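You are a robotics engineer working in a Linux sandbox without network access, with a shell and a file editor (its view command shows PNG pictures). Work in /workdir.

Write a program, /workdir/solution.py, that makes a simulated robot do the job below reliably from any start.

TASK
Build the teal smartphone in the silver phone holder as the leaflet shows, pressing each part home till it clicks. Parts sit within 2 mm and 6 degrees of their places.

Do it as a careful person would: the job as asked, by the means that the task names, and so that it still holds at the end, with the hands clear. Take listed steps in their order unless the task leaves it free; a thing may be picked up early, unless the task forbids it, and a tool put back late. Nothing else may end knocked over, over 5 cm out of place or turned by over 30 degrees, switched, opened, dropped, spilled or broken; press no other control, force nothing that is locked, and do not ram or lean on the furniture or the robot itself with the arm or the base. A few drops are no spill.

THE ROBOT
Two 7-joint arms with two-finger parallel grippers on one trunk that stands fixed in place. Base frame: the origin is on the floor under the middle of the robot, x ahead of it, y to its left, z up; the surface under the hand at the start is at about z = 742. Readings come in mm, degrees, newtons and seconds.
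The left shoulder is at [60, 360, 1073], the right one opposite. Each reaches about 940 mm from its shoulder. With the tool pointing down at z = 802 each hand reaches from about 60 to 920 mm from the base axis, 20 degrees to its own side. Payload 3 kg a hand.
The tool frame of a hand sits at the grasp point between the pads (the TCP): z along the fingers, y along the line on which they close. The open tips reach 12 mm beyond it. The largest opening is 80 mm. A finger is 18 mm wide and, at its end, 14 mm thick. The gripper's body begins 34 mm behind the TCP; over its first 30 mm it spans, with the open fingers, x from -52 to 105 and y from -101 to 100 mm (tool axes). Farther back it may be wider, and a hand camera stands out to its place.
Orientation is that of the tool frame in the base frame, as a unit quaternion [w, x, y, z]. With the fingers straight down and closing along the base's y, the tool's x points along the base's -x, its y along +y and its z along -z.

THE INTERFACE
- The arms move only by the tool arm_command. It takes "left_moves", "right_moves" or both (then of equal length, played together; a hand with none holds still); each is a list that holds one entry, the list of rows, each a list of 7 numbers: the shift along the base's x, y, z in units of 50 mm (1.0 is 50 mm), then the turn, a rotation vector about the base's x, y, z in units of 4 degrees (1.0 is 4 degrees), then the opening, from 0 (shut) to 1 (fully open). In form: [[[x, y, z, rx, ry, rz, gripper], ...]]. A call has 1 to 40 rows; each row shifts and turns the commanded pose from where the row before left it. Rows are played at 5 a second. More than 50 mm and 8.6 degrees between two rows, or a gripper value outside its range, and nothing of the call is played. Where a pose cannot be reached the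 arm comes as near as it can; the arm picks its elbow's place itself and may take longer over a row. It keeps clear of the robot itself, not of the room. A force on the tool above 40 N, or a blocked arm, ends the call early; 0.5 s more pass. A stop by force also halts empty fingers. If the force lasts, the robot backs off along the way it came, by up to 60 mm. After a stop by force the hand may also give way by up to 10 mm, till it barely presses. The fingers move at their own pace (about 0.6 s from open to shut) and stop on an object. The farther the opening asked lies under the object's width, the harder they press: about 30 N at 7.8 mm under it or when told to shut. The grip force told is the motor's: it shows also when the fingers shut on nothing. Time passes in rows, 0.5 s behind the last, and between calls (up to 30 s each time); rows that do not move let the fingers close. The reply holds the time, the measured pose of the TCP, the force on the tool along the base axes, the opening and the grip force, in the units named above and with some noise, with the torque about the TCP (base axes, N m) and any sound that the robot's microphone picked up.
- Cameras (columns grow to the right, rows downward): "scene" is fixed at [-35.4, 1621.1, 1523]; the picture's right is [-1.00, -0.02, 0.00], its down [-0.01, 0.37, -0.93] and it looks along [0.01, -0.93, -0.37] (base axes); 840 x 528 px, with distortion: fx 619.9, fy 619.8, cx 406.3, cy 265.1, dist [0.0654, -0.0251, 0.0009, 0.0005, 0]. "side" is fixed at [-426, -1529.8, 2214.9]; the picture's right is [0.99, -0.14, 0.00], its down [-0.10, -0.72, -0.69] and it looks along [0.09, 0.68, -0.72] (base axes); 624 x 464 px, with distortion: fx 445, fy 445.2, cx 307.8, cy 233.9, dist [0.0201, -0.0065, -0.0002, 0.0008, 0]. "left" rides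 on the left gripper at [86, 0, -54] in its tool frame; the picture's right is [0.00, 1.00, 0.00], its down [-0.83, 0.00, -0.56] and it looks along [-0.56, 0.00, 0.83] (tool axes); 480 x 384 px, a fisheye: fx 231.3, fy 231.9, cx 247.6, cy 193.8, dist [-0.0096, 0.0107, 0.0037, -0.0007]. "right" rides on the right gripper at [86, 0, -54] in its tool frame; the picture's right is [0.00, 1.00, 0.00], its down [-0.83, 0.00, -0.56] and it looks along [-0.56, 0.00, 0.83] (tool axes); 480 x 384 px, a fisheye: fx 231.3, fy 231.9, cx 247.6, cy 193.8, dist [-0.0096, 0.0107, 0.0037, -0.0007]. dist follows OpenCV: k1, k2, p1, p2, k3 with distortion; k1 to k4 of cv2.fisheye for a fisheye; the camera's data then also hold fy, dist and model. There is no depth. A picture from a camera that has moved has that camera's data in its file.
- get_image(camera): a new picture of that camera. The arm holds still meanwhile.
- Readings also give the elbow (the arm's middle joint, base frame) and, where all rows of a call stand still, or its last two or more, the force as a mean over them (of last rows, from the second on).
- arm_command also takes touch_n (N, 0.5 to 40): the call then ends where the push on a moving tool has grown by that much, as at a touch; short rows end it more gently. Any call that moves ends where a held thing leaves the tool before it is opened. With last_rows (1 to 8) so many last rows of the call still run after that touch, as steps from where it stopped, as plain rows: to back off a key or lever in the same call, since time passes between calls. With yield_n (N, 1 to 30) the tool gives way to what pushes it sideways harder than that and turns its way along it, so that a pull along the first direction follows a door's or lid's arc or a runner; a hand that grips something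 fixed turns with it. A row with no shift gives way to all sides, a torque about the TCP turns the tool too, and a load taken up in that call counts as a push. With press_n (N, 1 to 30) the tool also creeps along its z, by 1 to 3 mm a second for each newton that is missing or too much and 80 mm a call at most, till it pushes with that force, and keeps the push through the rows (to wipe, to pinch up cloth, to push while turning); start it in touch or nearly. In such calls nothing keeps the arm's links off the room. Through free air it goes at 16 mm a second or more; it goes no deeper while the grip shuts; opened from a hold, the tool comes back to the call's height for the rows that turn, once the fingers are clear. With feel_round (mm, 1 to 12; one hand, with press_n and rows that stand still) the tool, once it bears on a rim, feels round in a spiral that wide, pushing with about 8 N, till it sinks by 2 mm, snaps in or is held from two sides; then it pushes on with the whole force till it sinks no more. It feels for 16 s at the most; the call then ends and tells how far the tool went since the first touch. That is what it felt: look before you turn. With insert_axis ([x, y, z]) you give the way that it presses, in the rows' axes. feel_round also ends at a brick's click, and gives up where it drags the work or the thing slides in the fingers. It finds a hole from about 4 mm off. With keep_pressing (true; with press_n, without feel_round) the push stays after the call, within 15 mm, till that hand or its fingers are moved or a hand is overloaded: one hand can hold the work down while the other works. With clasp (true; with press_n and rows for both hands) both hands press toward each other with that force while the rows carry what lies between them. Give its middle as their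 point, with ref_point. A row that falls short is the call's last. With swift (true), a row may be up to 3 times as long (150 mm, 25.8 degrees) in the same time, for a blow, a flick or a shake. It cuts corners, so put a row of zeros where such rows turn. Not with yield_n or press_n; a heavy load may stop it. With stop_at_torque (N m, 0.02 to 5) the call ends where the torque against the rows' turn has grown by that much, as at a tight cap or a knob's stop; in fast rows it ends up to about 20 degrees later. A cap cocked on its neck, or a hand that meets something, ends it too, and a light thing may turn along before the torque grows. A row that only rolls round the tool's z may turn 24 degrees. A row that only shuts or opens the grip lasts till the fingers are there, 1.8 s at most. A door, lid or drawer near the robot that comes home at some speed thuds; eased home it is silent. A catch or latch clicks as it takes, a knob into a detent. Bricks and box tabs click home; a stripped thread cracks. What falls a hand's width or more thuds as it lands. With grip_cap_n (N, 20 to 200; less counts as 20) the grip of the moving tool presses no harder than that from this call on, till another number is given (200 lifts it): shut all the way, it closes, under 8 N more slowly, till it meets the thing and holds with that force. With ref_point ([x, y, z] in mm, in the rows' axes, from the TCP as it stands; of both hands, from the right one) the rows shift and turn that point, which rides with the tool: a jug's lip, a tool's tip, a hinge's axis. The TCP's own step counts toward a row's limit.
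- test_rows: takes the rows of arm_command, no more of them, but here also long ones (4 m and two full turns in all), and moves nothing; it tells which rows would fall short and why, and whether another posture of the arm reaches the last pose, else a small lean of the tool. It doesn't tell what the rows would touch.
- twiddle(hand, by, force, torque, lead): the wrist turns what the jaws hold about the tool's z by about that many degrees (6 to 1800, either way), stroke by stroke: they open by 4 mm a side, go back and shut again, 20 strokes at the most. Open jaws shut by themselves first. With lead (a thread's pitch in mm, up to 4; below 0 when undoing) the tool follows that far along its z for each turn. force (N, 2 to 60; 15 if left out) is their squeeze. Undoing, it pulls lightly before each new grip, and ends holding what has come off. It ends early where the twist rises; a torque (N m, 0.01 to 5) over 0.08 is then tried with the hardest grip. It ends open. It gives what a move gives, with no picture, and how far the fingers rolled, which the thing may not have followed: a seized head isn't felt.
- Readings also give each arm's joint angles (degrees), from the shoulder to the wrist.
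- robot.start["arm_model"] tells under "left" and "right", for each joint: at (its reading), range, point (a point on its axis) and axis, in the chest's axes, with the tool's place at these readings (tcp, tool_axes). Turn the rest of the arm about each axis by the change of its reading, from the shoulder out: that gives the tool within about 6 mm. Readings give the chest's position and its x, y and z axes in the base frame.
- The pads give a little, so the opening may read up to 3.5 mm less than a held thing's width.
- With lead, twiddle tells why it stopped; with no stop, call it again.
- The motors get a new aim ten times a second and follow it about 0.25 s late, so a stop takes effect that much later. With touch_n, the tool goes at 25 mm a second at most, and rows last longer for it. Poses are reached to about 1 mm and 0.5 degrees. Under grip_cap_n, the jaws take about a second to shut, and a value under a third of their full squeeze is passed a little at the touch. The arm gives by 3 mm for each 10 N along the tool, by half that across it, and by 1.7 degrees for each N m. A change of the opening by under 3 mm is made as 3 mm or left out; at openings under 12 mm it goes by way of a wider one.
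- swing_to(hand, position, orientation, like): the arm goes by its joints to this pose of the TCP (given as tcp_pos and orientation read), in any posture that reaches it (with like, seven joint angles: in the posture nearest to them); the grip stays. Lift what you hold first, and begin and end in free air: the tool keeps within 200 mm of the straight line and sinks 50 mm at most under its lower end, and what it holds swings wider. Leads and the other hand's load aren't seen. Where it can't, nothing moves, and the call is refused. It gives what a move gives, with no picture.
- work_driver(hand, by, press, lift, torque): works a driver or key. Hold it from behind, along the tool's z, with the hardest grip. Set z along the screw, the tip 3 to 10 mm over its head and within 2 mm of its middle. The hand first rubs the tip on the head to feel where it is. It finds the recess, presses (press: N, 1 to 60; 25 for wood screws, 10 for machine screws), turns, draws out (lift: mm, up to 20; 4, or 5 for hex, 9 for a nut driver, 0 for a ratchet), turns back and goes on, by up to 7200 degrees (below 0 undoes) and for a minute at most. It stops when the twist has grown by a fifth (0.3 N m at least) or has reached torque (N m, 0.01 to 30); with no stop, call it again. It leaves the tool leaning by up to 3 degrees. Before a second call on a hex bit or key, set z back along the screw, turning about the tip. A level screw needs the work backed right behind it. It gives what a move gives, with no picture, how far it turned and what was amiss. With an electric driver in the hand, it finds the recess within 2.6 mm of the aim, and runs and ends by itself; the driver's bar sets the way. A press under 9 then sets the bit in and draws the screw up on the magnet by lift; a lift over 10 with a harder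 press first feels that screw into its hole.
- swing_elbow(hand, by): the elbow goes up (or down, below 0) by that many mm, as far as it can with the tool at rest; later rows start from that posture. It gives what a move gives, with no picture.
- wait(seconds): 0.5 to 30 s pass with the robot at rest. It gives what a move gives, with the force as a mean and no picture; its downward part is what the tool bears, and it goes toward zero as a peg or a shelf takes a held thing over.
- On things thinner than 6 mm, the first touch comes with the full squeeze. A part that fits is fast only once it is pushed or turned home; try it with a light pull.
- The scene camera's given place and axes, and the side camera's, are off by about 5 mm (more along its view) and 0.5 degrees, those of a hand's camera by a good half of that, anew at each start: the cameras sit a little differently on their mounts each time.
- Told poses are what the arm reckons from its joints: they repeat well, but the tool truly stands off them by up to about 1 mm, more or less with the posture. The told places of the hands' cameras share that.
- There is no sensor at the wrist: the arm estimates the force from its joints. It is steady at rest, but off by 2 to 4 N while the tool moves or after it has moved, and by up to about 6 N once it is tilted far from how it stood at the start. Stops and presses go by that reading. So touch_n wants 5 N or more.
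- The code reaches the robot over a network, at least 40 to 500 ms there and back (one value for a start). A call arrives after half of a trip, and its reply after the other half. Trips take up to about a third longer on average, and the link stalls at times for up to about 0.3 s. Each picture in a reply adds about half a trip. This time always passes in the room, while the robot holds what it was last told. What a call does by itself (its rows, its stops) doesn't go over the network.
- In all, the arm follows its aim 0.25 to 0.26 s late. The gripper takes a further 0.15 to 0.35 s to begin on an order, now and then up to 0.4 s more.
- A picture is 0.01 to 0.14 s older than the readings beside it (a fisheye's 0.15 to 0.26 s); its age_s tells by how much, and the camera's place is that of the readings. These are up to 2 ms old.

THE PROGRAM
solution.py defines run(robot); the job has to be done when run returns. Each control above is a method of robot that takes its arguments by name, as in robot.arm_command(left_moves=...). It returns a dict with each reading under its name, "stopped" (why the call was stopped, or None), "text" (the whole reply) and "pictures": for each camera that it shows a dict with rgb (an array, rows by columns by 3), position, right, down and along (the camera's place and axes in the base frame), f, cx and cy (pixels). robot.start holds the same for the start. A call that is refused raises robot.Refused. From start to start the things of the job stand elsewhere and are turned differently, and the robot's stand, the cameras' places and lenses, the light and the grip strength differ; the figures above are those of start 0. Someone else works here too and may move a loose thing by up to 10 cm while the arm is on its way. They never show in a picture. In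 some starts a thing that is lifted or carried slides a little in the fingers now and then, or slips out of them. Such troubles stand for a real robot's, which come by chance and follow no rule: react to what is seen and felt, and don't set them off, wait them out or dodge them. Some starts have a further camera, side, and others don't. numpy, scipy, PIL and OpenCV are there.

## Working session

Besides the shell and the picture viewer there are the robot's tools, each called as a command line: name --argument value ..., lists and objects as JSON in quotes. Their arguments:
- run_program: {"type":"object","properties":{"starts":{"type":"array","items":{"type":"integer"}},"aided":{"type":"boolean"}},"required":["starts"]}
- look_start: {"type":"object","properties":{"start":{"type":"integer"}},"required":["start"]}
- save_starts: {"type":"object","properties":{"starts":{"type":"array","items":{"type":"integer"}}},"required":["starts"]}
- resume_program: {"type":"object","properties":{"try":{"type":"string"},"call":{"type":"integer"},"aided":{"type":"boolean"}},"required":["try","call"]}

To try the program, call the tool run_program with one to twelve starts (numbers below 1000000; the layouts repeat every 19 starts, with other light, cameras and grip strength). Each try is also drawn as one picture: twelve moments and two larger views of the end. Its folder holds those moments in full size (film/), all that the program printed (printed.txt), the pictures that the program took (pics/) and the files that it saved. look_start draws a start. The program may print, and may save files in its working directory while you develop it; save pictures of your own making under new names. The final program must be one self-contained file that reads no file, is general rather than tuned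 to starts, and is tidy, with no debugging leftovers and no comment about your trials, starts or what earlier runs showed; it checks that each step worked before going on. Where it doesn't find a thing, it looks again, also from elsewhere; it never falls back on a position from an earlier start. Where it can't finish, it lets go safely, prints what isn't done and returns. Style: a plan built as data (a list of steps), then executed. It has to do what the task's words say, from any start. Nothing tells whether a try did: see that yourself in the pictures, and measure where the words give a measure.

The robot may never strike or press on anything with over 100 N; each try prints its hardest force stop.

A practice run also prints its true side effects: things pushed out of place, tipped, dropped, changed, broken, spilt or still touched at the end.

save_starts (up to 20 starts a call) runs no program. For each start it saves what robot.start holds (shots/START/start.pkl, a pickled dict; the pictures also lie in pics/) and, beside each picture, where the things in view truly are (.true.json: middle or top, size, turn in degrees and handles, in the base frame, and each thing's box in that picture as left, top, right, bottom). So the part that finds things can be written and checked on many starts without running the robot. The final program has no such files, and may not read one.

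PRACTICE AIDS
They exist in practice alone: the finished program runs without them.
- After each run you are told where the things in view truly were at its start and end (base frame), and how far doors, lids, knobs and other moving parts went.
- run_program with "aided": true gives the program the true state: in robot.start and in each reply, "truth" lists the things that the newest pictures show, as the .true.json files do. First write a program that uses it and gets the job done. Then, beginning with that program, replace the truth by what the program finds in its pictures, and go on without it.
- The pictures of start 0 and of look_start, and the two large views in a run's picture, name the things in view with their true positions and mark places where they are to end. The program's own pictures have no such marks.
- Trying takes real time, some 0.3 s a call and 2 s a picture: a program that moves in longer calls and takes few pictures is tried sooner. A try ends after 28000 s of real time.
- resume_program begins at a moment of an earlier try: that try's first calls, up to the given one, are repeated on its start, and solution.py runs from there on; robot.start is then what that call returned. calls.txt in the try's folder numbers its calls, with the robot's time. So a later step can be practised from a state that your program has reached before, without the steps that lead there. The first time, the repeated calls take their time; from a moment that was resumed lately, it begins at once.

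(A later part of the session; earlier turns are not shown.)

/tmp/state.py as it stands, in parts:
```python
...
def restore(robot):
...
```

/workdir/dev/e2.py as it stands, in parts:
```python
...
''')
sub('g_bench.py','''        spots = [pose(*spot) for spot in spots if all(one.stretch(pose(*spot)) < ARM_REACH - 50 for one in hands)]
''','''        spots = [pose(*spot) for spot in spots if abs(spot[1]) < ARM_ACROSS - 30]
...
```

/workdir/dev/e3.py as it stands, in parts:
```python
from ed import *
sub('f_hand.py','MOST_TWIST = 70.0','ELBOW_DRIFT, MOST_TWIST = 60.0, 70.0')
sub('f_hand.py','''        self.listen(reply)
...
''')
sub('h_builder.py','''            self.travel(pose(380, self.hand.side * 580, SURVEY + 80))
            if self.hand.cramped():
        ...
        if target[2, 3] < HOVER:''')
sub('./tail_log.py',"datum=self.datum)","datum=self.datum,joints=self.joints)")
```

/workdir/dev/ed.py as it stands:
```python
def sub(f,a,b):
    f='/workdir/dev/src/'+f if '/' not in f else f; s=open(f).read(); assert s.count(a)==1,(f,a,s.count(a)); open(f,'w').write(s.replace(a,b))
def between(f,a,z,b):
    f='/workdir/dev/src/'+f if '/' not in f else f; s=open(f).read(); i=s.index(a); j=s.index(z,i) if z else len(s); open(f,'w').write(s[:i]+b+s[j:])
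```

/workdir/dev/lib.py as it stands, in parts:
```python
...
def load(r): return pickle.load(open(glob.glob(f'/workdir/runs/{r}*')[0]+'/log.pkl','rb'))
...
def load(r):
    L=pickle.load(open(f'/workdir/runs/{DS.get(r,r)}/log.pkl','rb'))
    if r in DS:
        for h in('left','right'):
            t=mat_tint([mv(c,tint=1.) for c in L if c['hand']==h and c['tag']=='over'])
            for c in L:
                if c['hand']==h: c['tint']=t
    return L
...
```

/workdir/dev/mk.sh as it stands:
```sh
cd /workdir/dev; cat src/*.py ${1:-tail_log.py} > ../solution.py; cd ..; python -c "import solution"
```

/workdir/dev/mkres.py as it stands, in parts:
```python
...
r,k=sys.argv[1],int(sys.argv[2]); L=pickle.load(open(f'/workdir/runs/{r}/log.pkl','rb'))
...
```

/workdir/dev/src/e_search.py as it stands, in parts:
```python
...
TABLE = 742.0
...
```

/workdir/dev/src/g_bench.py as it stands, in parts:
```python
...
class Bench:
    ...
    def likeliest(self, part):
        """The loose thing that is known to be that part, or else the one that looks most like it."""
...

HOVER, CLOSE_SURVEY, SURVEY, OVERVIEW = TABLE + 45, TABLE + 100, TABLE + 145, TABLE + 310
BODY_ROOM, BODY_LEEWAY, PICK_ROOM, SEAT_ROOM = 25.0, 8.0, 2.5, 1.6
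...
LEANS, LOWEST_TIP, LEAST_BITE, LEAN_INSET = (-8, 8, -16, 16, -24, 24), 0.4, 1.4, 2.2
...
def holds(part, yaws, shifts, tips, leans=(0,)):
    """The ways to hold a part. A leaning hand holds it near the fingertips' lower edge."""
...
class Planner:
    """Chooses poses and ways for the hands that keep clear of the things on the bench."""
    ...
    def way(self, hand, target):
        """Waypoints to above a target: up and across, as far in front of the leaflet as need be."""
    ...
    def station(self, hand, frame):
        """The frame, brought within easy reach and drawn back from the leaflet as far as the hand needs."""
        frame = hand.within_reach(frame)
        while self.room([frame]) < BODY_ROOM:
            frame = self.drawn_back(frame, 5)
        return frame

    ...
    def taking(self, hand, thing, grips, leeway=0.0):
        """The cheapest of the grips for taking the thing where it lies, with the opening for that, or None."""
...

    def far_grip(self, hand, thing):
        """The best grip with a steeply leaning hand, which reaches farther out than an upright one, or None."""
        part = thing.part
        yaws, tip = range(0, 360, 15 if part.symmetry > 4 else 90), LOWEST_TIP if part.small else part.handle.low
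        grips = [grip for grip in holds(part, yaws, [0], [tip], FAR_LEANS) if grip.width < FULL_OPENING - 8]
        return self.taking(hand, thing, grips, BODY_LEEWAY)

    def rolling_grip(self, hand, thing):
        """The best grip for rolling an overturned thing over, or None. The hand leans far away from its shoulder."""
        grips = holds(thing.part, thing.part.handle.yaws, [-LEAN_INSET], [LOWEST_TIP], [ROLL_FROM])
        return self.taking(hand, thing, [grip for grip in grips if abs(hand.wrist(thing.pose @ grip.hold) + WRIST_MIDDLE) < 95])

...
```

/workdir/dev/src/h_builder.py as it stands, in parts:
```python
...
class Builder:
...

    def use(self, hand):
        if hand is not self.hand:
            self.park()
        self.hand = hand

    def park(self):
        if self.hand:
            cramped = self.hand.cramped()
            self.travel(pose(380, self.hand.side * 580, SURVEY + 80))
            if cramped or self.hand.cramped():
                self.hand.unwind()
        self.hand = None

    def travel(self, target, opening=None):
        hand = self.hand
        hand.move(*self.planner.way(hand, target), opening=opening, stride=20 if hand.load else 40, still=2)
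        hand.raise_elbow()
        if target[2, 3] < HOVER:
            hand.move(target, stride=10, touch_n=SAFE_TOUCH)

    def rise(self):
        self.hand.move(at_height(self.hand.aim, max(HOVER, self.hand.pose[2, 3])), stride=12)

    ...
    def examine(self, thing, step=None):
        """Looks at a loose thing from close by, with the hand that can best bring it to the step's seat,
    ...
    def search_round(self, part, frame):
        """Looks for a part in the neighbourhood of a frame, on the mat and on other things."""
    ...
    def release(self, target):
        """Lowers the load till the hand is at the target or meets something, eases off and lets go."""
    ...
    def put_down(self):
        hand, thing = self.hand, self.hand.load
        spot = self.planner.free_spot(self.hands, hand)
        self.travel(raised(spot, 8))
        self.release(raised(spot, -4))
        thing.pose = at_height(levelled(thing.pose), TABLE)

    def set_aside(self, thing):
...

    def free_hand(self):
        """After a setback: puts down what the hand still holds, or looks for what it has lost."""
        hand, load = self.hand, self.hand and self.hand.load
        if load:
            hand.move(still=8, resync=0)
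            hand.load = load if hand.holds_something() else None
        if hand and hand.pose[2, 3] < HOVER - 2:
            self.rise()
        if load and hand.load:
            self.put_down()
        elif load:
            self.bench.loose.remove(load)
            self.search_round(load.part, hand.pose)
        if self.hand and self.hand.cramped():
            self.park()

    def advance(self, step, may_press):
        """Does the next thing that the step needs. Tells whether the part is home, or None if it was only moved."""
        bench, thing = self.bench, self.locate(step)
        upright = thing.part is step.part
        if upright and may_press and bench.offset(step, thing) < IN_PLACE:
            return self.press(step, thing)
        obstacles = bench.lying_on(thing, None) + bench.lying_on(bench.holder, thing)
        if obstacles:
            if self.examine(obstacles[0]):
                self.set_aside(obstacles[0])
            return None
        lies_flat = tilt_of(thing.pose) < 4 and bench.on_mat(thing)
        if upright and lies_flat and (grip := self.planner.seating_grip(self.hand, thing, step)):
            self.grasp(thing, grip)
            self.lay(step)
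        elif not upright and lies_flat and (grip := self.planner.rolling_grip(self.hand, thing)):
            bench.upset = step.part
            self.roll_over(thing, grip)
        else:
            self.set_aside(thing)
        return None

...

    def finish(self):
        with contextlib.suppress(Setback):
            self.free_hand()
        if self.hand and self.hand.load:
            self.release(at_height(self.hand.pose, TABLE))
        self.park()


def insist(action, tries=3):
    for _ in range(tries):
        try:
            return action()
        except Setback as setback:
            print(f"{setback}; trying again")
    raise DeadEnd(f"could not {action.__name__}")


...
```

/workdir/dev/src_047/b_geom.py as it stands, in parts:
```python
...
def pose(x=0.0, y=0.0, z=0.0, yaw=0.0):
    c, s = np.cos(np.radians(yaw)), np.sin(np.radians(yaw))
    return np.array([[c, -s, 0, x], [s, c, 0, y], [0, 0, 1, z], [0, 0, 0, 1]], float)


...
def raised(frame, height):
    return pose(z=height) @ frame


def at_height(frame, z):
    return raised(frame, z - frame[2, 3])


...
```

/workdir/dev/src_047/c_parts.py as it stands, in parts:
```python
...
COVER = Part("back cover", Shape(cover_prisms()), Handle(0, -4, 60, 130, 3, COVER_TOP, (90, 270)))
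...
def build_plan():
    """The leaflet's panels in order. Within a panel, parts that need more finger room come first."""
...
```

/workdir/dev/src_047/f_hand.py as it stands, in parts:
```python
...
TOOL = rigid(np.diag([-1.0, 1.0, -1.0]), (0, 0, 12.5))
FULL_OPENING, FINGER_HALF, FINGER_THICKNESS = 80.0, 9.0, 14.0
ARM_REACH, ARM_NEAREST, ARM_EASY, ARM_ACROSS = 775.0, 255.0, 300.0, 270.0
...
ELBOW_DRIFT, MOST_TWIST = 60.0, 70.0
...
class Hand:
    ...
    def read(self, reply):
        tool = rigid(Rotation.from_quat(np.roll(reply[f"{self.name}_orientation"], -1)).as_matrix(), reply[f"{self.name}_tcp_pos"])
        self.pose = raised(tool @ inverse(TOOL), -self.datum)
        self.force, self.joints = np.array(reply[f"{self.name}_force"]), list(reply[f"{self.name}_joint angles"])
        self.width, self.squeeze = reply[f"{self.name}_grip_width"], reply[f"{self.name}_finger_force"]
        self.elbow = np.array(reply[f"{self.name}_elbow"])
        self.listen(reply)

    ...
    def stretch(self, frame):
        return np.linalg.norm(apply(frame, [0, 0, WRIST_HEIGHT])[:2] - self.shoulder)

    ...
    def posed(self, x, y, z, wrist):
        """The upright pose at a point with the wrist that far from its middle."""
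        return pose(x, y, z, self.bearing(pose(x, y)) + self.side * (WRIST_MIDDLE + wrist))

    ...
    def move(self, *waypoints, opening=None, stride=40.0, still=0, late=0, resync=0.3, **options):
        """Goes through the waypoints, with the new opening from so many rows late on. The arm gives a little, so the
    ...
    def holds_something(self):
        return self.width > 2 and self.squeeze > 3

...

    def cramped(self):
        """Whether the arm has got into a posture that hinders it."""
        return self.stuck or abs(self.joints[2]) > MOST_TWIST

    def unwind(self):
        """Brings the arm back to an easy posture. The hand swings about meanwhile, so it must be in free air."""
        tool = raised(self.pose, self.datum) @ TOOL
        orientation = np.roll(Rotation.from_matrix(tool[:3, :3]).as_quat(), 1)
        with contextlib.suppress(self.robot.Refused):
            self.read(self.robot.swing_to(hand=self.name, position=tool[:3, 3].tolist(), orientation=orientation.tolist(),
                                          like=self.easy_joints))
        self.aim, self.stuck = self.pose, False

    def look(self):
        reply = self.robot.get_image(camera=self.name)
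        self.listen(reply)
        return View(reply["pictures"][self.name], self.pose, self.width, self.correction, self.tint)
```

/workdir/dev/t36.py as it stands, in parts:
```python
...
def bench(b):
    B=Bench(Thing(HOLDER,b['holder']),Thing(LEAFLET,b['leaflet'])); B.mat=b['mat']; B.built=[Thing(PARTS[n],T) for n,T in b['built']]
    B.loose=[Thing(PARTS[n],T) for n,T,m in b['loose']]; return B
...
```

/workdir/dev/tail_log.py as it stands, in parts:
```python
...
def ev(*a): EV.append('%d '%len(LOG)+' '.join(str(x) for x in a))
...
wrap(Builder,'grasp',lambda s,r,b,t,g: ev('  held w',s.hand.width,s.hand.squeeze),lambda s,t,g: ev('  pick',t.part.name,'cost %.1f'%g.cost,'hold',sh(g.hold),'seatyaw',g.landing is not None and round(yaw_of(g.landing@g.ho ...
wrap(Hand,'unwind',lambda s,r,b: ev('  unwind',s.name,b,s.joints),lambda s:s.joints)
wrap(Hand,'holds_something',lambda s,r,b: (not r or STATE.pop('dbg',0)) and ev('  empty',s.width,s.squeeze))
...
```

```bash
cd /workdir/dev; grep -n -B4 -A6 '!' ../runs/049_start321/events.txt | cut -c1-260 | head -40; tail -12 ../runs/049_start330/events.txt | cut -c1-260; tail -8 ../runs/049_start330/calls.txt
```

```text
20-35   measure left phone  > phone frame True [0.0, 1.44, 0.0] [567.3, 40.7, 742.1, -59.9, 0.1] ([568.0, 39.0], 742.0, -60.0, 0)
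21-37   measure left chargi > charging board True [-1.79, 1.4, 0.07] [509.1, 142.7, 753.2, 59.9, 0.0] ([510.0, 142.0], 753.0, 60.0, 2)
22-37   pick charging board cost 4.2 hold [-0.0, -10.1, 7.3, -90.0, 28.0] seatyaw False 7.5 15.5
23-37    sink 0.0/-0 xy [0.1 0.4] F [ 0. -0.]
24:37   ! move the left hand was stopped: stopped in row 1 (left hand): the force on the tool passed its limit at 40 N (the r ([518.1, 137.9, 760.5, -30.0, 28.3], 7.0, 58.8, -28.5) 
25:37   ! in grasp
26-39   measure left main b > main board True [0.07, 1.35, -0.04] [685.9, 171.9, 753.6, -88.1, 0.0] ([688.0, 171.0], 753.0, -88.0, 0)
27-39   pick main board cost 4.4 hold [-5.2, -10.0, 7.4, 0.0, 28.0] seatyaw False 14.0 22.0
28-39    sink -0.6/1 xy [0.2 0.3] F [0. 1.]
29-39   held w 12.8 32.4
30-39    sink 10.9/0 9.6/0 8.6/1 7.1/1 6.0/1 4.6/1 3.8/1 3.9/5 xy [ 0.2 -0.3] F [1. 2.]
31-39   put down [478.4, -74.4, 786.7, -89.9, 28.1]
45   measure left batter > battery True [0.0, 1.05, -0.02] [557.2, 330.5, 752.9, -89.8, 0.0] ([557.0, 331.0], 753.0, -90.0, 0)
45   pick battery cost 4.2 hold [5.7, 0.0, 6.0, 0.0, 28.0] seatyaw False 54.0 62.0
45    sink 1.5/1 0.1/1 xy [-0.3 -0. ] F [-1. -0.]
45   held w 52.8 38.7
45    sink 10.8/-1 9.6/-1 8.2/-0 6.8/1 6.2/-1 5.0/-1 4.0/-1 4.1/3 4.0/8 xy [-0.1  0. ] F [1. 3.]
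45   put down [373.1, 125.1, 786.9, -60.1, 28.0]
47   measure left batter > battery True [0.66, 1.1, 0.0] [370.3, 129.2, 742.3, -60.3, 0.0] ([370.0, 130.0], 742.0, -60.0, 0)
49   measure left back c > back cover True [0.0, 1.44, 0.0] [461.8, 319.8, 742.3, -160.0, 0.0] ([461.0, 321.0], 742.0, -160.0, 0)
49   pick back cover cost 4.2 hold [-0.0, -9.7, 7.2, 90.0, 28.0] seatyaw False 60.0 68.0
49   ! move the left hand fell short of its aim ([460.6, 321.2, 785.5, -26.8, 2.8], 68.0, 52.8, 13.9) 
49   ! in grasp
49   ! move the left hand fell short of its aim ([458.5, 322.0, 796.0, -26.8, 2.1], 68.0, 52.8, 15.0) 
223 437.4 s get_image
224 440.7 s arm_command
225 440.8 s get_image
226 445.3 s arm_command
227 446.5 s swing_elbow
228 446.6 s get_image
229 449.8 s arm_command
230 450.6 s arm_command
```

```bash
cd /workdir/dev; python mkres.py 049_start330 48; cat > x11.py <<'E'
Planner.any_grip=lambda *a:None
FAR_LEANS=(-28,28)
def _run(robot):
    ac=robot.arm_command
    class R:
        start=robot.start; Refused=robot.Refused
        def __getattr__(s,n): return getattr(robot,n)
        def arm_command(s,**k):
            r=ac(**k); print(len(list(k.values())[0][0]),np.sum(list(k.values())[0][0],axis=0).round(2),r['text'][:900].replace('\n',' | ')); return r
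    b=restore(R()); STATE['stepobj']=build_plan()[0]
    t=b.bench.likeliest(COVER)
    try:
        b.examine(t); b.set_aside(t)
    except Setback as e:
        print(e)
        for _ in range(3):
            try: b.free_hand(); break
            except Setback as e: print(e)
E
cat tail_log.py /tmp/state.py x11.py > /tmp/t.py; sh mk.sh /tmp/t.py
```

```text
225 440.8 s get_image
```

resume_program --try "049_start330" --call 225 --aided true

```text
start 330: the program ran to its end; ended at 455 s after 9 calls; force stops 0; side effects: none; picture: runs/050_start330/film.png
truly, at the start (base frame, mm): phone frame middle [426.0, 109.0, 745.0], turned -80.0 degrees; main board middle [557.0, 241.0, 756.0], turned -90.0 degrees; charging board middle [452.0, 198.0, 745.0], turned -92.0 degrees; processor shield middle [449.0, -107.0, 744.0], turned -120.0 degrees; radio shield middle [436.0, -199.0, 744.0], turned 102.0 degrees; earpiece middle [557.0, -155.0, 745.0], turned -178.0 degrees; main camera middle [450.0, -332.0, 745.0], turned -115.0 degrees; wide camera middle [395.0, -192.0, 745.0], turned 0.0 degrees; zoom camera middle [407.0, -79.0, 745.0], turned -149.0 degrees; loudspeaker middle [530.0, -243.0, 745.0], turned 153.0 degrees; vibration unit middle [415.0, -377.0, 744.0], turned 129.0 degrees; headphone port middle [524.0, -134.0, 745.0], turned -178.0 degrees; slim battery middle [557.0, 331.0, 756.0], turned -90.0 degrees; back cover middle [461.0, 321.0, 748.0], turned -160.0 degrees; lens cap middle [582.0, -196.0, 744.0], turned -35.0 degrees; lens cap middle [343.0, -134.0, 744.0], turned -101.0 degrees
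truly, at the end (base frame, mm): phone frame middle [450.0, 90.0, 745.0], turned 120.0 degrees; main board middle [390.0, 212.0, 745.0], turned -29.0 degrees; charging board middle [450.0, 191.0, 745.0], turned -90.0 degrees; processor shield middle [449.0, -107.0, 744.0], turned -120.0 degrees; radio shield middle [436.0, -199.0, 744.0], turned 102.0 degrees; earpiece middle [557.0, -155.0, 745.0], turned -178.0 degrees; main camera middle [450.0, -332.0, 745.0], turned -115.0 degrees; wide camera middle [395.0, -192.0, 745.0], turned 0.0 degrees; zoom camera middle [407.0, -79.0, 745.0], turned -149.0 degrees; loudspeaker middle [530.0, -243.0, 745.0], turned 153.0 degrees; vibration unit middle [415.0, -377.0, 744.0], turned 129.0 degrees; headphone port middle [524.0, -134.0, 745.0], turned -178.0 degrees; slim battery middle [370.0, 130.0, 745.0], turned -60.0 degrees; back cover middle [461.0, 321.0, 748.0], turned -160.0 degrees; lens cap middle [582.0, -196.0, 744.0], turned -35.0 degrees; lens cap middle [343.0, -134.0, 744.0], turned -101.0 degrees
0, 0.0] | right_force: [0.7, -0.2, -0.4] | right_torque: [0.16, -0.1, -0.02] | right_grip_width: 79.8 | right_finger_force: 0.1 | right_joint angles: [-14.1, -21.2, -21.2, 154.6, -10.5, 45.7, -26.5] | right_elbow: [11.1, -379.1, 1395.0] | left joints allow a turn about the tool's z of: [30.0, -300.0] | chest position: [-0.1, 0.1, 1073.0] | chest axes: [[1.0, 0.0, 0.0002], [0.0, 1.0, -0
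the left hand fell short of its aim
17 [-1.58  5.18  3.41 -0.2  -0.48  6.74 14.45] clock: 454.3 | left_tcp_pos: [456.8, 321.9, 818.1] | left_orientation: [-0.012, 0.233, 0.972, 0.008] | left_force: [0.1, 0.1, 1.0] | left_torque: [0.14, 0.11, 0.22] | left_grip_width: 68.0 | left_finger_force: 0.0 | left_joint angles: [-6.2, 29.5, 16.4, 121.1, 163.2, -32.9, -184.2] | left_elbow: [286.1, 361.1, 1308.8] | left hand out of reach, approached as far as the arm can: row 1 (row 1: joint 5, 6 at its end (1 is at the shoulder); short by 25.0 mm and 1.0 degrees) | right_tcp_pos: [379.7, -580.3, 979.1] | right_orientation: [0.0, 0.002, 1.0, 0.0] | right_force: [1.8, 0.1, -0.5] | right_torque: [0.16, 0.08, 0.01] | right_grip_width: 79.8 | right_finger_force: 0.1 | right_joint angles: [-14.1, -21.2, -21.2, 154.6, -10.5, 45.7, -26.5] | right_elbow: [11.1, -379.1, 1395.0] | left joints allow a turn about the tool's z of: [30.0, -300.0] | chest position: [-0.2, -0.0, 1073.0] | chest axes: [[1.0, 0.0, 0.0003], [0.0, 1.0, 0.0],
the left hand fell short of its aim
17 [-1.54  5.16  3.22 -0.23 -0.34  6.74 14.45] clock: 455.1 | left_tcp_pos: [455.7, 321.7, 827.4] | left_orientation: [-0.007, 0.233, 0.972, 0.01] | left_force: [1.6, -1.3, -1.0] | left_torque: [0.34, 0.18, -0.03] | left_grip_width: 68.0 | left_finger_force: 0.0 | left_joint angles: [-6.6, 27.6, 17.0, 122.2, 163.2, -32.9, -184.1] | left_elbow: [278.2, 361.0, 1315.9] | left hand out of reach, approached as far as the arm can: row 1 (row 1: joint 5, 6 at its end (1 is at the shoulder); short by 23.0 mm and 1.0 degrees) | right_tcp_pos: [379.8, -580.5, 979.0] | right_orientation: [0.0, 0.002, 1.0, 0.0] | right_force: [1.7, -0.4, 0.0] | right_torque: [0.13, 0.09, -0.02] | right_grip_width: 79.8 | right_finger_force: 0.1 | right_joint angles: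 [-14.1, -21.2, -21.2, 154.6, -10.6, 45.7, -26.5] | right_elbow: [11.1, -379.1, 1395.0] | left joints allow a turn about the tool's z of: [30.0, -300.0] | chest position: [-0.0, -0.0, 1073.0] | chest axes: [[1.0, 0.0, 0.0001], [0.0, 1.0, 0.
the left hand fell short of its aim
 {} t 455.1 real 299 cpu 3
```

```bash
cd /workdir/dev; cut -c1-560 ../runs/050_start330/printed.txt | sed 's/right_tcp.*//' ; python - <<'E'
import pickle
s=pickle.load(open('/workdir/shots/0/start.pkl','rb'))
for j in s['arm_model']['left']['joints'] if 'joints' in s['arm_model']['left'] else s['arm_model']['left']: print(j)
E
grep -h unwind ../runs/04[4-7]*/events.txt | head -20
```

```text
7 [ 0.   -0.    0.01 -0.02 -0.02 -0.01  7.  ] clock: 443.1 | left_tcp_pos: [461.9, 320.4, 798.9] | left_orientation: [0.001, -0.569, 0.822, 0.001] | left_force: [0.0, 0.6, 0.5] | left_mean force: [0.03, 0.43, 0.54] | left_torque: [0.03, 0.14, 0.01] | left_grip_width: 80.0 | left_finger_force: 0.0 | left_joint angles: [-13.8, 33.0, 26.1, 121.7, 152.1, -31.0, -77.7] | left_elbow: [295.9, 380.9, 1296.9] | 
18 [  0.    -0.     0.    -0.01   0.01 -22.5   18.  ] clock: 447.6 | left_tcp_pos: [462.2, 319.8, 799.6] | left_orientation: [0.0, 0.178, 0.984, 0.001] | left_force: [0.6, 1.1, 0.0] | left_mean force: [0.66, 0.94, 0.08] | left_torque: [-0.06, 0.21, 0.04] | left_grip_width: 80.0 | left_finger_force: 0.1 | left_joint angles: [-20.9, 35.0, 35.3, 123.1, 142.3, -33.0, -158.3] | left_elbow: [298.0, 400.1, 1292.9] | 
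14 [ -0.03   0.07  -0.03   4.82   4.78 -12.36  11.9 ] clock: 452.6 | left_tcp_pos: [460.5, 320.8, 797.9] | left_orientation: [-0.023, 0.233, 0.972, 0.009] | left_force: [1.1, -0.3, 0.9] | left_torque: [0.13, 0.22, -0.05] | left_grip_width: 68.0 | left_finger_force: 0.1 | left_joint angles: [-4.3, 33.1, 14.7, 118.9, 162.6, -32.6, -183.7] | left_elbow: [300.1, 356.7, 1294.0] | left hand out of reach, approached as far as the arm can: row 4 (row 4: joint 5, 6 at its end (1 is at the shoulder); short by 2.0 mm and 7.0 degrees) | 
the left hand fell short of its aim
17 [-1.61  5.18  3.63 -0.26 -0.65  6.74 14.45] clock: 453.5 | left_tcp_pos: [459.1, 321.2, 808.5] | left_orientation: [-0.017, 0.233, 0.972, 0.007] | left_force: [0.2, -0.6, 0.7] | left_torque: [0.18, 0.12, -0.08] | left_grip_width: 68.0 | left_finger_force: 0.1 | left_joint angles: [-5.6, 31.3, 15.8, 120.0, 163.1, -32.7, -184.3] | left_elbow: [293.0, 360.0, 1301.7] | left hand out of reach, approached as far as the arm can: row 1 (row 1: joint 5, 6 at its end (1 is at the shoulder); short by 26.0 mm and 1.0 degrees) | 
the left hand fell short of its aim
17 [-1.58  5.18  3.41 -0.2  -0.48  6.74 14.45] clock: 454.3 | left_tcp_pos: [456.8, 321.9, 818.1] | left_orientation: [-0.012, 0.233, 0.972, 0.008] | left_force: [0.1, 0.1, 1.0] | left_torque: [0.14, 0.11, 0.22] | left_grip_width: 68.0 | left_finger_force: 0.0 | left_joint angles: [-6.2, 29.5, 16.4, 121.1, 163.2, -32.9, -184.2] | left_elbow: [286.1, 361.1, 1308.8] | left hand out of reach, approached as far as the arm can: row 1 (row 1: joint 5, 6 at its end (1 is at the shoulder); short by 25.0 mm and 1.0 degrees) | 
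the left hand fell short of its aim
17 [-1.54  5.16  3.22 -0.23 -0.34  6.74 14.45] clock: 455.1 | left_tcp_pos: [455.7, 321.7, 827.4] | left_orientation: [-0.007, 0.233, 0.972, 0.01] | left_force: [1.6, -1.3, -1.0] | left_torque: [0.34, 0.18, -0.03] | left_grip_width: 68.0 | left_finger_force: 0.0 | left_joint angles: [-6.6, 27.6, 17.0, 122.2, 163.2, -32.9, -184.1] | left_elbow: [278.2, 361.0, 1315.9] | left hand out of reach, approached as far as the arm can: row 1 (row 1: joint 5, 6 at its end (1 is at the shoulder); short by 23.0 mm and 1.0 degrees) | 
the left hand fell short of its aim
 {} t 455.1 real 299 cpu 3
at
range
point
axis
slides
tcp
tool_axes
```

```bash
cd /workdir/dev; python - <<'E'
from ed import *
between('g_bench.py','    def far_grip(','    def rolling_grip(','''    def far_grip(self, hand, thing):
        """The best grip for a thing that lies too far out for the upright hand, or None. The hand leans far away from its shoulder."""
        part = thing.part
        yaws, tip = range(0, 360, 15 if part.symmetry > 4 else 90), LOWEST_TIP if part.small else part.handle.low
        grips = [grip for grip in holds(part, yaws, [0], [tip], FAR_LEANS) if grip.width < FULL_OPENING - 8]
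        return self.taking(hand, thing, grips, BODY_LEEWAY) if hand.stretch(thing.pose) > ARM_REACH else None

''')
between('f_hand.py','    def cramped(','    def look(','''    def cramped(self):
        """Whether the arm has got into a posture that hinders it, such as one with the wrist bent backwards."""
        return self.stuck or abs(self.joints[2]) > MOST_TWIST or self.joints[5] < 0

    def unwind(self, target):
        """Goes to a pose in an easy posture. The hand swings about meanwhile, so it must be in free air."""
        tool = raised(target, self.datum) @ TOOL
        orientation = np.roll(Rotation.from_matrix(tool[:3, :3]).as_quat(), 1)
        with contextlib.suppress(self.robot.Refused):
            self.read(self.robot.swing_to(hand=self.name, position=tool[:3, 3].tolist(), orientation=orientation.tolist(),
                                          like=self.easy_joints))
        self.aim, self.stuck = self.pose, False

''')
between('h_builder.py','    def park(','    def travel(','''    def park(self):
        """Takes the hand out of the way. A cramped arm is unwound there, or where it is if it cannot get there."""
        hand = self.hand
        if hand:
            cramped = hand.cramped()
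            try:
                self.travel(pose(380, hand.side * 580, PARKED))
            finally:
                if cramped and hand.pose[2, 3] > HOVER - 5:
                    hand.unwind(self.planner.station(hand, hand.posed(*hand.pose[:2, 3], PARKED, 0)))
        self.hand = None

''')
sub('g_bench.py','HOVER, CLOSE_SURVEY, SURVEY, OVERVIEW = TABLE + 45, TABLE + 100, TABLE + 145, TABLE + 310','HOVER, CLOSE_SURVEY, SURVEY, PARKED, OVERVIEW = TABLE + 45, TABLE + 100, TABLE + 145, TABLE + 225, TABLE + 310')
sub('tail_log.py',"lambda s,r,b: ev('  unwind',s.name,b,s.joints),lambda s:s.joints)","lambda s,r,b,t: ev('  unwind',s.name,b,s.joints),lambda s,t:s.joints)")
E
python - <<'E'
import pickle,glob,numpy as np
s=pickle.load(open('/workdir/shots/0/start.pkl','rb'))
print(s['arm_model']['left']['range'],s['arm_model']['right']['range'])
J=[]
for f in sorted(glob.glob('/workdir/runs/04[67]*/log.pkl')):
    for c in pickle.load(open(f,'rb')): J.append(c['joints'])
J=np.array(J); print(J.min(0),J.max(0)); print(np.sort(J[:,5])[:10], np.sort(abs(J[:,4]))[-10:], np.sort(abs(J[:,2]))[-10:])
E
```

```text
[[-164.0, 164.0], [-99.0, 99.0], [-164.0, 164.0], [6.0, 174.0], [-164.0, 164.0], [-33.0, 179.0], [-209.0, 119.0]] [[-164.0, 164.0], [-99.0, 99.0], [-164.0, 164.0], [6.0, 174.0], [-164.0, 164.0], [-33.0, 179.0], [-209.0, 119.0]]
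[ -44.7  -23.1  -39.7   57.1  -73.7   -5.6 -168.7] [ 72.6  67.3  42.  172.4  30.9  64.7 104.2]
[-5.6 -5.4 -5.2 -4.7 -4.2 -3.8 -3.  -2.8 -1.8 -1.4] [28.8 29.2 29.2 29.6 30.1 30.4 30.9 36.1 37.9 73.7] [36.  36.1 36.2 36.4 36.4 37.1 39.7 40.7 40.9 42. ]Traceback (most recent call last):
  File "<stdin>", line 38, in <module>
  File "/workdir/dev/ed.py", line 2, in sub
    f='/workdir/dev/src/'+f if '/' not in f else f; s=open(f).read(); assert s.count(a)==1,(f,a,s.count(a)); open(f,'w').write(s.replace(a,b))
                                                      ~~~~^^^
FileNotFoundError: [Errno 2] No such file or directory: '/workdir/dev/src/tail_log.py'
```

```bash
cd /workdir/dev; python - <<'E'
from ed import *
sub('f_hand.py','''such as one with the wrist bent backwards."""
        return self.stuck or abs(self.joints[2]) > MOST_TWIST or self.joints[5] < 0''','''with the upper arm or the forearm rolled far round."""
        return self.stuck or max(abs(self.joints[2]), abs(self.joints[4])) > MOST_TWIST''')
sub('./tail_log.py',"lambda s,r,b: ev('  unwind',s.name,b,s.joints),lambda s:s.joints)","lambda s,r,b,t: ev('  unwind',s.name,b,s.joints),lambda s,t:s.joints)")
E
cat > x11.py <<'E'
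Planner.any_grip=lambda *a:None
FAR_LEANS=(-28,28)
def far(self,hand,thing):
        part = thing.part
        yaws, tip = range(0, 360, 15 if part.symmetry > 4 else 90), LOWEST_TIP if part.small else part.handle.low
        grips = [grip for grip in holds(part, yaws, [0], [tip], FAR_LEANS) if grip.width < FULL_OPENING - 8]
        return self.taking(hand, thing, grips, BODY_LEEWAY)
Planner.far_grip=far
def _run(robot):
    b=restore(robot); STATE['stepobj']=build_plan()[0]
    for h in b.hands: h.easy_joints=[14.7,11.3,4.6,101.1,-0.9,67.5,19.6]
    t=b.bench.likeliest(COVER)
    try:
        b.examine(t); b.set_aside(t)
    except Setback as e:
        print(e)
        for _ in range(3):
            try: b.free_hand(); print('ok'); break
            except Setback as e: print(e)
        b.examine(t); b.finish()
    print('\n'.join(EV))
E
cat tail_log.py /tmp/state.py x11.py > /tmp/t.py; sh mk.sh /tmp/t.py
```

```text
(no output)
```

resume_program --try "049_start330" --call 225 --aided true

```text
start 330: the program ran to its end; ended at 474 s after 15 calls; force stops 0; side effects: none; picture: runs/051_start330/film.png
truly, at the start (base frame, mm): phone frame middle [426.0, 109.0, 745.0], turned -80.0 degrees; main board middle [557.0, 241.0, 756.0], turned -90.0 degrees; charging board middle [452.0, 198.0, 745.0], turned -92.0 degrees; processor shield middle [449.0, -107.0, 744.0], turned -120.0 degrees; radio shield middle [436.0, -199.0, 744.0], turned 102.0 degrees; earpiece middle [557.0, -155.0, 745.0], turned -178.0 degrees; main camera middle [450.0, -332.0, 745.0], turned -115.0 degrees; wide camera middle [395.0, -192.0, 745.0], turned 0.0 degrees; zoom camera middle [407.0, -79.0, 745.0], turned -149.0 degrees; loudspeaker middle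 [530.0, -243.0, 745.0], turned 153.0 degrees; vibration unit middle [415.0, -377.0, 744.0], turned 129.0 degrees; headphone port middle [524.0, -134.0, 745.0], turned -178.0 degrees; slim battery middle [557.0, 331.0, 756.0], turned -90.0 degrees; back cover middle [461.0, 321.0, 748.0], turned -160.0 degrees; lens cap middle [582.0, -196.0, 744.0], turned -35.0 degrees; lens cap middle [343.0, -134.0, 744.0], turned -101.0 degrees
truly, at the end (base frame, mm): phone frame middle [450.0, 90.0, 745.0], turned 120.0 degrees; main board middle [390.0, 212.0, 745.0], turned -29.0 degrees; charging board middle [450.0, 191.0, 745.0], turned -90.0 degrees; processor shield middle [449.0, -107.0, 744.0], turned -120.0 degrees; radio shield middle [436.0, -199.0, 744.0], turned 102.0 degrees; earpiece middle [557.0, -155.0, 745.0], turned -178.0 degrees; main camera middle [450.0, -332.0, 745.0], turned -115.0 degrees; wide camera middle [395.0, -192.0, 745.0], turned 0.0 degrees; zoom camera middle [407.0, -79.0, 745.0], turned -149.0 degrees; loudspeaker middle [530.0, -243.0, 745.0], turned 153.0 degrees; vibration unit middle [415.0, -377.0, 744.0], turned 129.0 degrees; headphone port middle [524.0, -134.0, 745.0], turned -178.0 degrees; slim battery middle [370.0, 130.0, 745.0], turned -60.0 degrees; back cover middle [461.0, 321.0, 748.0], turned -160.0 degrees; lens cap middle [343.0, -134.0, 744.0], turned -101.0 degrees; lens cap middle [469.0, -157.0, 744.0], turned 3.0 degrees
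the left hand fell short of its aim
the left hand fell short of its aim
ok
2   measure left back c > back cover True [1.45, 0.0] [461.8, 319.7, 742.3, -160.0, 0.0] ([461.0, 321.0], 742.0, -160.0, 0)
2   pick back cover cost 4.2 hold [-0.0, -9.7, 7.2, 90.0, 28.0] seatyaw False 60.0 68.0
2   ! move the left hand fell short of its aim ([460.5, 320.7, 785.3, -27.1, 2.7], 68.0, None, 14.3) 
2   ! in grasp
2   ! move the left hand fell short of its aim ([458.6, 321.7, 795.8, -27.1, 2.3], 68.0, None, 14.9) 
2   unwind left [-4.8, 31.3, 14.9, 119.9, 163.5, -32.7, -184.8] [41.3, -21.8, -37.0, 152.2, -17.6, 47.0, -31.9]
4   measure left back c > back cover True [-1.44, 1.39, 0.0] [461.9, 319.7, 742.6, -160.1, 0.0] ([461.0, 321.0], 742.0, -160.0, 0)
 {} t 474.3 real 27 cpu 4
```

```bash
cd /workdir/dev; python - <<'E'
from ed import *
between('h_builder.py','    def use(','    def travel(','''    def use(self, hand):
        if self.hand and hand is not self.hand:
            self.park()
        self.hand = hand

    def park(self):
        """Takes the hand out of the way. A cramped arm is unwound there, or where it is if it cannot get there."""
        hand, cramped = self.hand, self.hand.cramped()
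        try:
            self.travel(pose(380, hand.side * 580, PARKED))
        finally:
            if cramped and hand.pose[2, 3] > HOVER - 5:
                hand.unwind(self.planner.station(hand, hand.posed(*hand.pose[:2, 3], PARKED, 0)))

''')
between('h_builder.py','    def free_hand(','    def advance(','''    def free_hand(self):
        """After a setback: puts down what the hand still holds, or looks for what it has lost."""
        hand, load = self.hand, self.hand.load
        if load:
            hand.move(still=8, resync=0)
        if hand.pose[2, 3] < HOVER - 2:
            self.rise()
        if hand.cramped():
            self.park()
        if load and hand.holds_something():
            self.put_down()
        elif load:
            hand.load = None
            self.bench.loose.remove(load)
            self.search_round(load.part, hand.pose)

''')
E
grep -n "self.hand\b" src/h_builder.py | grep -v "= self.hand$" | head -60
```

```text
17:        self.bench, self.planner, self.hand = None, None, None
22:        if self.hand and hand is not self.hand:
24:        self.hand = hand
28:        hand, cramped = self.hand, self.hand.cramped()
43:        self.hand.move(at_height(self.hand.aim, max(HOVER, self.hand.pose[2, 3])), stride=12)
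46:        self.travel(self.planner.station(self.hand, station), FULL_OPENING)
47:        return self.hand.look()
76:        hand, (x, y) = self.hand, self.bench.holder.pose[:2, 3]
85:        costs = self.planner.hindrance(self.hand, pads, (0,), [], 0)
89:            height = self.hand.sink(raised(pad, -6)) - 6
91:            self.hand.datum += np.clip(height, -2, 2)
96:        for hand in sorted(self.hands, key=lambda one: one is not self.hand):
110:        for self.hand in self.hands:
129:            return cost_of(grip) - 1.5 * (hand is self.hand), hand.stretch(thing.pose)
132:        return self.bench.measure([self.look_from(station) for station in self.planner.close_stations(self.hand, thing)], thing)
176:        hand, target = self.hand, thing.pose @ grip.hold
220:        hand, thing = self.hand, self.hand.load
227:        grip = self.planner.any_grip(self.hand, thing) or self.planner.far_grip(self.hand, thing)
279:        hand, before = self.hand, self.snaps()
292:        hand, load = self.hand, self.hand.load
318:        if upright and lies_flat and (grip := self.planner.seating_grip(self.hand, thing, step)):
321:        elif not upright and lies_flat and (grip := self.planner.rolling_grip(self.hand, thing)):
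347:        if self.hand and self.hand.load:
348:            self.release(at_height(self.hand.pose, TABLE))
```

```bash
cd /workdir/dev; python - <<'E'
from ed import *
sub('h_builder.py','self.bench, self.planner, self.hand = None, None, None','self.bench, self.planner, self.hand = None, None, self.hands[0]')
sub('h_builder.py','if self.hand and hand is not self.hand:','if hand is not self.hand:')
sub('h_builder.py','''        for self.hand in self.hands:
            self.park()
        for hand in self.hands:
''','''        self.hand = self.hands[-1]
        for hand in self.hands:
''')
between('h_builder.py','    def finish(','\n\ndef insist(','''    def finish(self):
        """Leaves the hands empty and out of the way. Before the bench is known, they are still high above it."""
        if self.bench:
            with contextlib.suppress(Setback):
                self.free_hand()
            if self.hand.load:
                self.release(at_height(self.hand.pose, TABLE))
            self.park()
''')
E
sed -n 52,120p src/h_builder.py
```

```text
        """Finds the holder and the leaflet from high up."""
        views = []
        for hand in self.hands:
            lifted, high = (at_height(hand.aim, max(height, hand.aim[2, 3])) for height in (HOVER, OVERVIEW))
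            hand.move(lifted, hand.within_reach(high), opening=FULL_OPENING, late=2)
        for stations in (((450, 200), (620, 200)), ((540, 320), (680, 320), (540, 150))):
            for hand in self.hands:
                own = []
                for x, y in stations:
                    hand.move(pose(x, hand.side * y, OVERVIEW), still=2)
                    own.append(hand.look())
                tint = mat_tint(own)
                hand.tint = hand.tint * tint
                for view in own:
                    view.rgb *= tint
                views += own
            holder = find_holder(views)
            if holder.merit > LEAST_MERIT:
                holder = Thing(HOLDER, holder.pose)
                return Bench(holder, Thing(LEAFLET, find_leaflet(views, holder).pose))
        raise Setback("the holder was not found")

    def calibrate_camera(self):
        """Looks at the holder from all sides to learn how the hand's camera truly sits."""
        hand, (x, y) = self.hand, self.bench.holder.pose[:2, 3]
        stations = ((130, 135), (85, 135), (85, 55), (85, -35), (85, -125), (130, -125))
        views = [self.look_from(hand.posed(x, y, TABLE + height, wrist)) for height, wrist in stations]
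        correction, self.bench.holder.pose = calibrate(views, self.bench.holder)
        hand.correction = hand.correction @ correction

    def calibrate_height(self):
        """Learns at which of its readings the fingertips meet the holder's pad, if the hand gets there."""
        pads = [self.bench.holder.pose @ pose(0, y, PAD_TOP, yaw) for y in (0, -35) for yaw in (0, 180)]
        costs = self.planner.hindrance(self.hand, pads, (0,), [], 0)
        if np.isfinite(costs.min()):
            pad = pads[costs.argmin()]
            self.travel(raised(pad, 8), 0)
            height = self.hand.sink(raised(pad, -6)) - 6
            self.rise()
            self.hand.datum += np.clip(height, -2, 2)

    def survey(self, spots, height):
        """Views of the table from above those spots, each taken by the nearer hand."""
        views = []
        for hand in sorted(self.hands, key=lambda one: one is not self.hand):
            for spot in spots:
                if hand is min(self.hands, key=lambda one: one.stretch(pose(*spot))):
                    self.use(hand)
                    views.append(self.look_from(pose(*spot, height)).without([self.bench.leaflet], 4))
        return views

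    def survey_all(self, shift=(0, 0)):
        rows = [[(x, y) for x in (-130, 20, 160)[::(-1) ** row]] for row, y in enumerate(range(-360, 361, 180))]
        return self.survey(self.bench.holder.pose[:2, 3] + shift + np.concatenate(rows), SURVEY)

    def prepare(self):
        self.bench = self.overview()
        self.planner = Planner(self.bench)
        self.hand = self.hands[-1]
        for hand in self.hands:
            self.use(hand)
            self.calibrate_camera()
            self.calibrate_height()
        chart = self.bench.chart(self.survey_all(), TABLE + 9, 2.5)
        self.bench.mat = chart.mat()
        for part in LARGE_PARTS:
            self.bench.seek(chart, part)
        self.bench.gather(chart.views)
```

```bash
cd /workdir/dev; sh mk.sh; rm -rf src_052; cp -r src src_052; df -h /workdir | tail -1
```

```text
/dev/vda        252G   12G   70G  14% /
```

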